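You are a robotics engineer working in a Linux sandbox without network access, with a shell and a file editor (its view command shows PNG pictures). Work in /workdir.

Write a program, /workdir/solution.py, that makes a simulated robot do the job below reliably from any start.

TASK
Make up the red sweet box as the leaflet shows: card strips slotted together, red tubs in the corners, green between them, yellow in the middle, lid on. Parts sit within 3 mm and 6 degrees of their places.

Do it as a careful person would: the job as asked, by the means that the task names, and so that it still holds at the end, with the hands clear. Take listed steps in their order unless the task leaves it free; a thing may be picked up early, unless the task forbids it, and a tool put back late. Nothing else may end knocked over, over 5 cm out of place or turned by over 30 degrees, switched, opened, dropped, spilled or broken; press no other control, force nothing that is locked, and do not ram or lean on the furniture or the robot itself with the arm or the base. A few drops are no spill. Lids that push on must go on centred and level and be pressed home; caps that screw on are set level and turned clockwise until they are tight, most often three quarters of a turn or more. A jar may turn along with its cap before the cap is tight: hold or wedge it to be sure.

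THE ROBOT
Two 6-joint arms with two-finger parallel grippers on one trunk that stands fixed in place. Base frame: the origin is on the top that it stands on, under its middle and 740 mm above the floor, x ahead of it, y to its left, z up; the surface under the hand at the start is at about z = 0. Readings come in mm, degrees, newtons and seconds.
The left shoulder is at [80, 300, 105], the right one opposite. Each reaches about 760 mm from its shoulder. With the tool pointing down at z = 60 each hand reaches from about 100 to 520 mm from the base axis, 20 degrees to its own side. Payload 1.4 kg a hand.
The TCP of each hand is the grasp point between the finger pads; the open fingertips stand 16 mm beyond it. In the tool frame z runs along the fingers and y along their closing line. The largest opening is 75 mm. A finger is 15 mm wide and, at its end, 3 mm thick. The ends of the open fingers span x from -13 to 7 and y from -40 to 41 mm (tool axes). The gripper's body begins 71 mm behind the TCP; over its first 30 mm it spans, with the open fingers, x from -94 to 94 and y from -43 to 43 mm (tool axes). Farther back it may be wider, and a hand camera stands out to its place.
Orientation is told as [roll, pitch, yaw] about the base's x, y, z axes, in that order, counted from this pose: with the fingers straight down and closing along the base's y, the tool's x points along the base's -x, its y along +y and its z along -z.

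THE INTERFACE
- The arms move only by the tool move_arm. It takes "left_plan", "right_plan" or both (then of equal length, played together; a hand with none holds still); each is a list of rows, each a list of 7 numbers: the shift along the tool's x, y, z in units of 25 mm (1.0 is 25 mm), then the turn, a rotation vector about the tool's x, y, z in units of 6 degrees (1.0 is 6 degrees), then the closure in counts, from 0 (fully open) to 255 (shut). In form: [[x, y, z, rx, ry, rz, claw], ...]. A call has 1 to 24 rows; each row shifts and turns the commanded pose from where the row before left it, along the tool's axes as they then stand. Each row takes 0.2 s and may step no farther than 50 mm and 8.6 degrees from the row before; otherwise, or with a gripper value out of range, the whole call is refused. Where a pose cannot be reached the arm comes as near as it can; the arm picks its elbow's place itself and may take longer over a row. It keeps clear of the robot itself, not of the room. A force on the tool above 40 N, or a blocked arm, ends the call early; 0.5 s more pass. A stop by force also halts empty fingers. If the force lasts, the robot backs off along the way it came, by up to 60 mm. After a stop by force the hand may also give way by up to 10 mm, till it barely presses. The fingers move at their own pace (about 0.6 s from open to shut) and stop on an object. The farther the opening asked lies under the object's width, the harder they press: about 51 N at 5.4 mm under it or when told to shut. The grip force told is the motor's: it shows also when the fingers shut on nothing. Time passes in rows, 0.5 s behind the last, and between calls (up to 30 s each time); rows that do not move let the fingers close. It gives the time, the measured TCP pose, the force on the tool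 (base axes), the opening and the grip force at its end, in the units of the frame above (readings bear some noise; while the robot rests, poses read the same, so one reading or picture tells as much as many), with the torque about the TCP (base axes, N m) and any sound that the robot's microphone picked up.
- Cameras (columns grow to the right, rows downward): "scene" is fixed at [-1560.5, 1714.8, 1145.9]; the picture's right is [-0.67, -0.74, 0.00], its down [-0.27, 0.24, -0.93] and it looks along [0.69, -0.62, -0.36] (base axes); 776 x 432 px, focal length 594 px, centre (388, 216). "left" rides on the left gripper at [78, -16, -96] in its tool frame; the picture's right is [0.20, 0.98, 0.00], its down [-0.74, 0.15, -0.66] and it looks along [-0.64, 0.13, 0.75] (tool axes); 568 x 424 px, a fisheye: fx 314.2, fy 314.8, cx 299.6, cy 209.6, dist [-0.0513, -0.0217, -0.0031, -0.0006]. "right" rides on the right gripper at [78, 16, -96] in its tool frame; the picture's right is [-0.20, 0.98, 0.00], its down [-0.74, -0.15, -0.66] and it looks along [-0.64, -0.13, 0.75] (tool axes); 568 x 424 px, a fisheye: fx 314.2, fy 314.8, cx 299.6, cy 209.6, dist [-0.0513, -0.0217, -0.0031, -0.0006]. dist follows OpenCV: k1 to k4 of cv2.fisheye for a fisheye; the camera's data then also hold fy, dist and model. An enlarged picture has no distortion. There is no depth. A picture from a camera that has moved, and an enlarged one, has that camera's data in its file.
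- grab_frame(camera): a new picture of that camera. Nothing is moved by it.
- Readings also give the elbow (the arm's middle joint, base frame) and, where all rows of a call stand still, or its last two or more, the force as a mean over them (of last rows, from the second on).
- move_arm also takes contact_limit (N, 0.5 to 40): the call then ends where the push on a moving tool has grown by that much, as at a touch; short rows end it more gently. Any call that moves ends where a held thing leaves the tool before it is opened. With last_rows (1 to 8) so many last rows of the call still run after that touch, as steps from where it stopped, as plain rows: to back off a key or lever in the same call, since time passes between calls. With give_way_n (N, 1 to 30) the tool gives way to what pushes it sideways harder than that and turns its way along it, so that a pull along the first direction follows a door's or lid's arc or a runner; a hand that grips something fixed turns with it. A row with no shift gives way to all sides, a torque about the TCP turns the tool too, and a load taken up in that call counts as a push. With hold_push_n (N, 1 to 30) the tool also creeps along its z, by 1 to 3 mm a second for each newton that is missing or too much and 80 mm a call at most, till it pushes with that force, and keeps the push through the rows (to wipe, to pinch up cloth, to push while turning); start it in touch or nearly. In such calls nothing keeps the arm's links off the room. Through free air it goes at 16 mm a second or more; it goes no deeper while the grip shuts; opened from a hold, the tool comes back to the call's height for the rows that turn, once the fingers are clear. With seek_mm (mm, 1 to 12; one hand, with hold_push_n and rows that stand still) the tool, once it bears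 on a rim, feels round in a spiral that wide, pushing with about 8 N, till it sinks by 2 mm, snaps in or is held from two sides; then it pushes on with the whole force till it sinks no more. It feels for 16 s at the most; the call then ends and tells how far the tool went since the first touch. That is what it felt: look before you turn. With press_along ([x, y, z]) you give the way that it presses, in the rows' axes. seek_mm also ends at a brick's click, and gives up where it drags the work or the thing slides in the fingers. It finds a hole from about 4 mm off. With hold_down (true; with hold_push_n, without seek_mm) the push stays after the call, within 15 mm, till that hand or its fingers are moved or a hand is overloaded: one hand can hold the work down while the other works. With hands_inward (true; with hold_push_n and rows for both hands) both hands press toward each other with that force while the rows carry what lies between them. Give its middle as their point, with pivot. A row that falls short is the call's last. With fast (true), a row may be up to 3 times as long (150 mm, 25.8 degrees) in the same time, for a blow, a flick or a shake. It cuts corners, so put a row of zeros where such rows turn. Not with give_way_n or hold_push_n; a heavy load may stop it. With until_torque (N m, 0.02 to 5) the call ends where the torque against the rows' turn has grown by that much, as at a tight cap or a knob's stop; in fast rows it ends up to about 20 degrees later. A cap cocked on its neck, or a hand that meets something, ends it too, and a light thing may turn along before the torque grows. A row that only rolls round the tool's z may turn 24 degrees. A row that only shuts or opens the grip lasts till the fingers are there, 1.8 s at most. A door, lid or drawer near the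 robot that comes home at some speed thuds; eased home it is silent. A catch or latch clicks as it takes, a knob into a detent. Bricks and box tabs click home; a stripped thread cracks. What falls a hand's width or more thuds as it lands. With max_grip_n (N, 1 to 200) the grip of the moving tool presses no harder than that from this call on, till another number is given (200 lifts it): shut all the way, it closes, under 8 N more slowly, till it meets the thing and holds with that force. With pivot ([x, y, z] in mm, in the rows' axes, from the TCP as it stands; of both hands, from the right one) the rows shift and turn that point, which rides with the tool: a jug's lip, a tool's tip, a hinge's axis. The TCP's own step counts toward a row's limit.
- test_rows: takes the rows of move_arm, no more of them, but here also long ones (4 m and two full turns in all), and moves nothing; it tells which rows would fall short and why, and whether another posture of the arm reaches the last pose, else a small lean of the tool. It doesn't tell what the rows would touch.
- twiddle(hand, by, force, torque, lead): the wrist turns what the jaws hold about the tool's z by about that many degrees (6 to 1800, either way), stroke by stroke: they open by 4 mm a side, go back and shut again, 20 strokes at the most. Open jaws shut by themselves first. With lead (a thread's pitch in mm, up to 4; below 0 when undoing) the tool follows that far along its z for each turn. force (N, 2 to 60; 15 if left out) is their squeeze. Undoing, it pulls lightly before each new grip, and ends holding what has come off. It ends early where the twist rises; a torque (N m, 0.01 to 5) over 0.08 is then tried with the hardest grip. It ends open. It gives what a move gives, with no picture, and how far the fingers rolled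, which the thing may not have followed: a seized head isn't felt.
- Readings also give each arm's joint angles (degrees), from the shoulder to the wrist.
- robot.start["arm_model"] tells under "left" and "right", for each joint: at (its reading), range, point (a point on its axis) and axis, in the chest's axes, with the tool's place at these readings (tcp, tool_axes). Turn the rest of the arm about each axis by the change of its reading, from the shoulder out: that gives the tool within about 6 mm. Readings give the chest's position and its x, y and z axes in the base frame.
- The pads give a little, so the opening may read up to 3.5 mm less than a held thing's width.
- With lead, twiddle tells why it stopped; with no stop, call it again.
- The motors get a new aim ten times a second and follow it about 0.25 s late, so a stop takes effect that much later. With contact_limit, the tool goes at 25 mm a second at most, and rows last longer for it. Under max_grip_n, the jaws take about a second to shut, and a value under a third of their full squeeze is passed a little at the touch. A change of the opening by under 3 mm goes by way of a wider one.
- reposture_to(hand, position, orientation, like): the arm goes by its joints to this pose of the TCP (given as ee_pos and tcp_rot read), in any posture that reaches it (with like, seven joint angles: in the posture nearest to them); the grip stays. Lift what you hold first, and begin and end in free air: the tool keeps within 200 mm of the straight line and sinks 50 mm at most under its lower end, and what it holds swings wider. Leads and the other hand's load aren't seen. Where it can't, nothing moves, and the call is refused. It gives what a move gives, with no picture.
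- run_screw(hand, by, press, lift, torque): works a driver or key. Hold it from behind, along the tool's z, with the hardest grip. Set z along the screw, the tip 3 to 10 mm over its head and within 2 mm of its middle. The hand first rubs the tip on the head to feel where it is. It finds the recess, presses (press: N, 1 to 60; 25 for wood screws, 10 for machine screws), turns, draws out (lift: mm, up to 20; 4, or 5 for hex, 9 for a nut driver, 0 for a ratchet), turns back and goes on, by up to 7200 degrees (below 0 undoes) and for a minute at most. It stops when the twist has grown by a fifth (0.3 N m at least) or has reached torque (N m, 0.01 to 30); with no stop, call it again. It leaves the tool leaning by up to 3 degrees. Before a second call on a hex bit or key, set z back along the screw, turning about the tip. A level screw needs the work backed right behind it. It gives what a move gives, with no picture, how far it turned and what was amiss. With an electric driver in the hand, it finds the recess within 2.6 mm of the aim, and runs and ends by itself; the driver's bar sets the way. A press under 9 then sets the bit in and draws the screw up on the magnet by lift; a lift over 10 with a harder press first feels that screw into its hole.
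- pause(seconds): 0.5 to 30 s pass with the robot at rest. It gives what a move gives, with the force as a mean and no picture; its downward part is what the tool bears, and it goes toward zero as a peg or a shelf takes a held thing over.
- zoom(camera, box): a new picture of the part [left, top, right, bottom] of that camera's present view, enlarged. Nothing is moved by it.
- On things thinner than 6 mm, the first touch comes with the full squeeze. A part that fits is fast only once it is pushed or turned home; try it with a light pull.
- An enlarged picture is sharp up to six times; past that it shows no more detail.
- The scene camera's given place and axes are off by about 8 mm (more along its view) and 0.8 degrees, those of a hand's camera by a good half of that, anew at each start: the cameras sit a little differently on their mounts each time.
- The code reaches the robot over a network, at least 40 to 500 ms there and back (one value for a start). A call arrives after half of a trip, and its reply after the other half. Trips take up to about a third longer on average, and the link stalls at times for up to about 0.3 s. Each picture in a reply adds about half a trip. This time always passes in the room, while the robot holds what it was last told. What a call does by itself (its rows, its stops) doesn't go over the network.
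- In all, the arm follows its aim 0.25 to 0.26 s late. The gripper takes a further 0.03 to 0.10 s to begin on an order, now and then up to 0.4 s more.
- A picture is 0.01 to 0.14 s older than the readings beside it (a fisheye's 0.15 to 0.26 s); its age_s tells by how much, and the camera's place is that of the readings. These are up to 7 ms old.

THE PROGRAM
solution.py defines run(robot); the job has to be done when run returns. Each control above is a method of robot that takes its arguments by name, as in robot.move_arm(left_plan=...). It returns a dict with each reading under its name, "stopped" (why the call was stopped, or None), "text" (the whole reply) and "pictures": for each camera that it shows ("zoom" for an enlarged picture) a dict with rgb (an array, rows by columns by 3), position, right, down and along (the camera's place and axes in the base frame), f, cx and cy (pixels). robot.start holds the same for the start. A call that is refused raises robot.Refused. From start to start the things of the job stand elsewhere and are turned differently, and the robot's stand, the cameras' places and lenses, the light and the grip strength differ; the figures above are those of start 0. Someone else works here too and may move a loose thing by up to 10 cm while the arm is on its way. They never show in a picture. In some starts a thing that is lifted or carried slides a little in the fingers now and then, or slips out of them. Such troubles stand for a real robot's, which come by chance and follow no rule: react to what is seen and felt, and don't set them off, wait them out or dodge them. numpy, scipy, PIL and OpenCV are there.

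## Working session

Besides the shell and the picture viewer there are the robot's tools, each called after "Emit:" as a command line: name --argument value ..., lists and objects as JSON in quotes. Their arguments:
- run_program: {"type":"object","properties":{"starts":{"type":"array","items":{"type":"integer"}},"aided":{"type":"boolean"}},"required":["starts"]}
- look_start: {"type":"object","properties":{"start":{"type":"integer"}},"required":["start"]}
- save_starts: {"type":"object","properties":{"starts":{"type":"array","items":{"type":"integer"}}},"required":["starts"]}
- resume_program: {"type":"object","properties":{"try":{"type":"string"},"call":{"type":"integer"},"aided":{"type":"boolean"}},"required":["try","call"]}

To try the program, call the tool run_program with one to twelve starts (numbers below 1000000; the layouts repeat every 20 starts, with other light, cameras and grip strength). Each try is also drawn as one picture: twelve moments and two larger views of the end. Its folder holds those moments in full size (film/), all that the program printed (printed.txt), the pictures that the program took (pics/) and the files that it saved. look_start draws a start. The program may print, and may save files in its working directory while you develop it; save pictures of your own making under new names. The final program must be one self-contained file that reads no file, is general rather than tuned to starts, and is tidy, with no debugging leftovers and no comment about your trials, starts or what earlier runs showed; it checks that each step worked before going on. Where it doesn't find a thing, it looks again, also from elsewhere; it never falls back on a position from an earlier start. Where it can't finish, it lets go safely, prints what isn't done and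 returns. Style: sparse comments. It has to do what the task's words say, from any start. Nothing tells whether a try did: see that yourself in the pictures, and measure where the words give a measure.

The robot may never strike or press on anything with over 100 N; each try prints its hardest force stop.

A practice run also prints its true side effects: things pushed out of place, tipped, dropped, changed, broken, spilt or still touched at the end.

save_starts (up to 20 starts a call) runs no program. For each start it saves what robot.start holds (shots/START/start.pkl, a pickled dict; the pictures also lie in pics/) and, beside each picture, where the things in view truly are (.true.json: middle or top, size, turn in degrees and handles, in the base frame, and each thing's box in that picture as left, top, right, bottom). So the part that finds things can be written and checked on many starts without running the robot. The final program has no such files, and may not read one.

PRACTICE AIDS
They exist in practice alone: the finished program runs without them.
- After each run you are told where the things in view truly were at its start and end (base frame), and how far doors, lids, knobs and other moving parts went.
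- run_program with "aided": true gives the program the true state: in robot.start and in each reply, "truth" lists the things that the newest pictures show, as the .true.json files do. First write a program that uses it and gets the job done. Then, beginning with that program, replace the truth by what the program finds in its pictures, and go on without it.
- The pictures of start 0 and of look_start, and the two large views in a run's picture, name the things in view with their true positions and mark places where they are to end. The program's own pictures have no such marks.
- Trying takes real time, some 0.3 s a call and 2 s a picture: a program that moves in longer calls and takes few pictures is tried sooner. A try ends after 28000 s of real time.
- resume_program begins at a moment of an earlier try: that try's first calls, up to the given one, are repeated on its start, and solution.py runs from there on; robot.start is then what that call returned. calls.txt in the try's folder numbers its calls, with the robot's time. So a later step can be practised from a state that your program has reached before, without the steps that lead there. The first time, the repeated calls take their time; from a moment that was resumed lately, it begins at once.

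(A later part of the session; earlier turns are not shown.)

View /workdir/tmp/a.jpg

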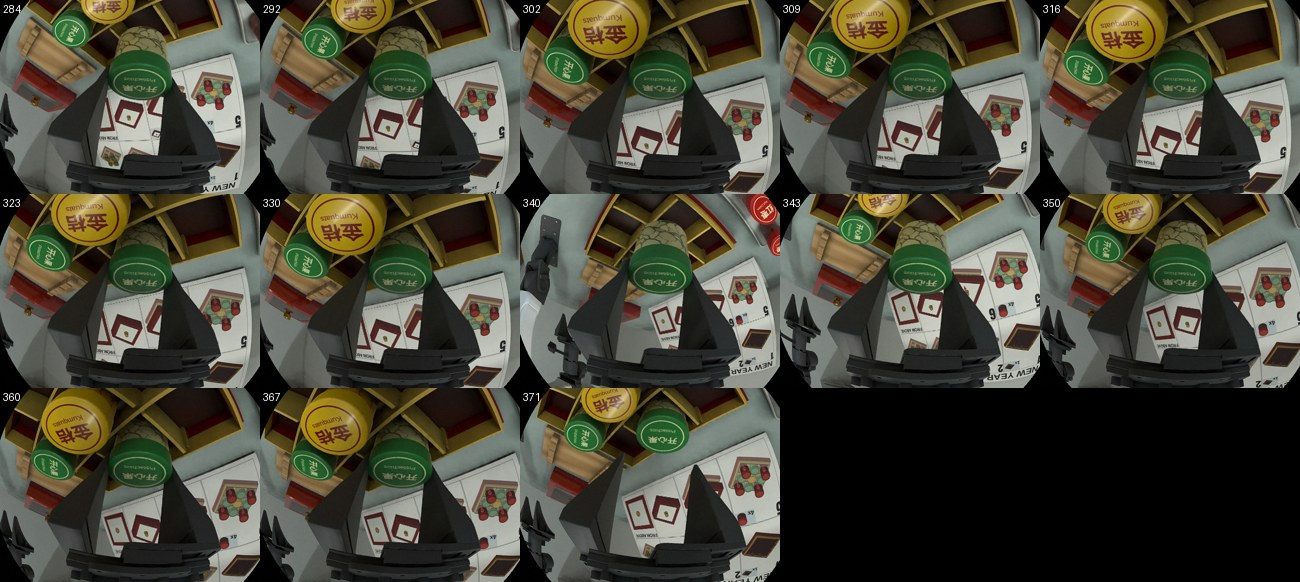

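```bash
cd /workdir && cmp solution.py runs/042_start244/solution.py && echo identical && tail -12 solution.py
```

```text
identical


def run(robot):
    job = Job(robot)
    try:
        job.work()
        print("The box is made up.")
    except Trouble as trouble:
        print(f"Not done: {job.undone()} not in place, because {trouble}.")
    finally:
        with suppress(Trouble):
            job.leave()
```

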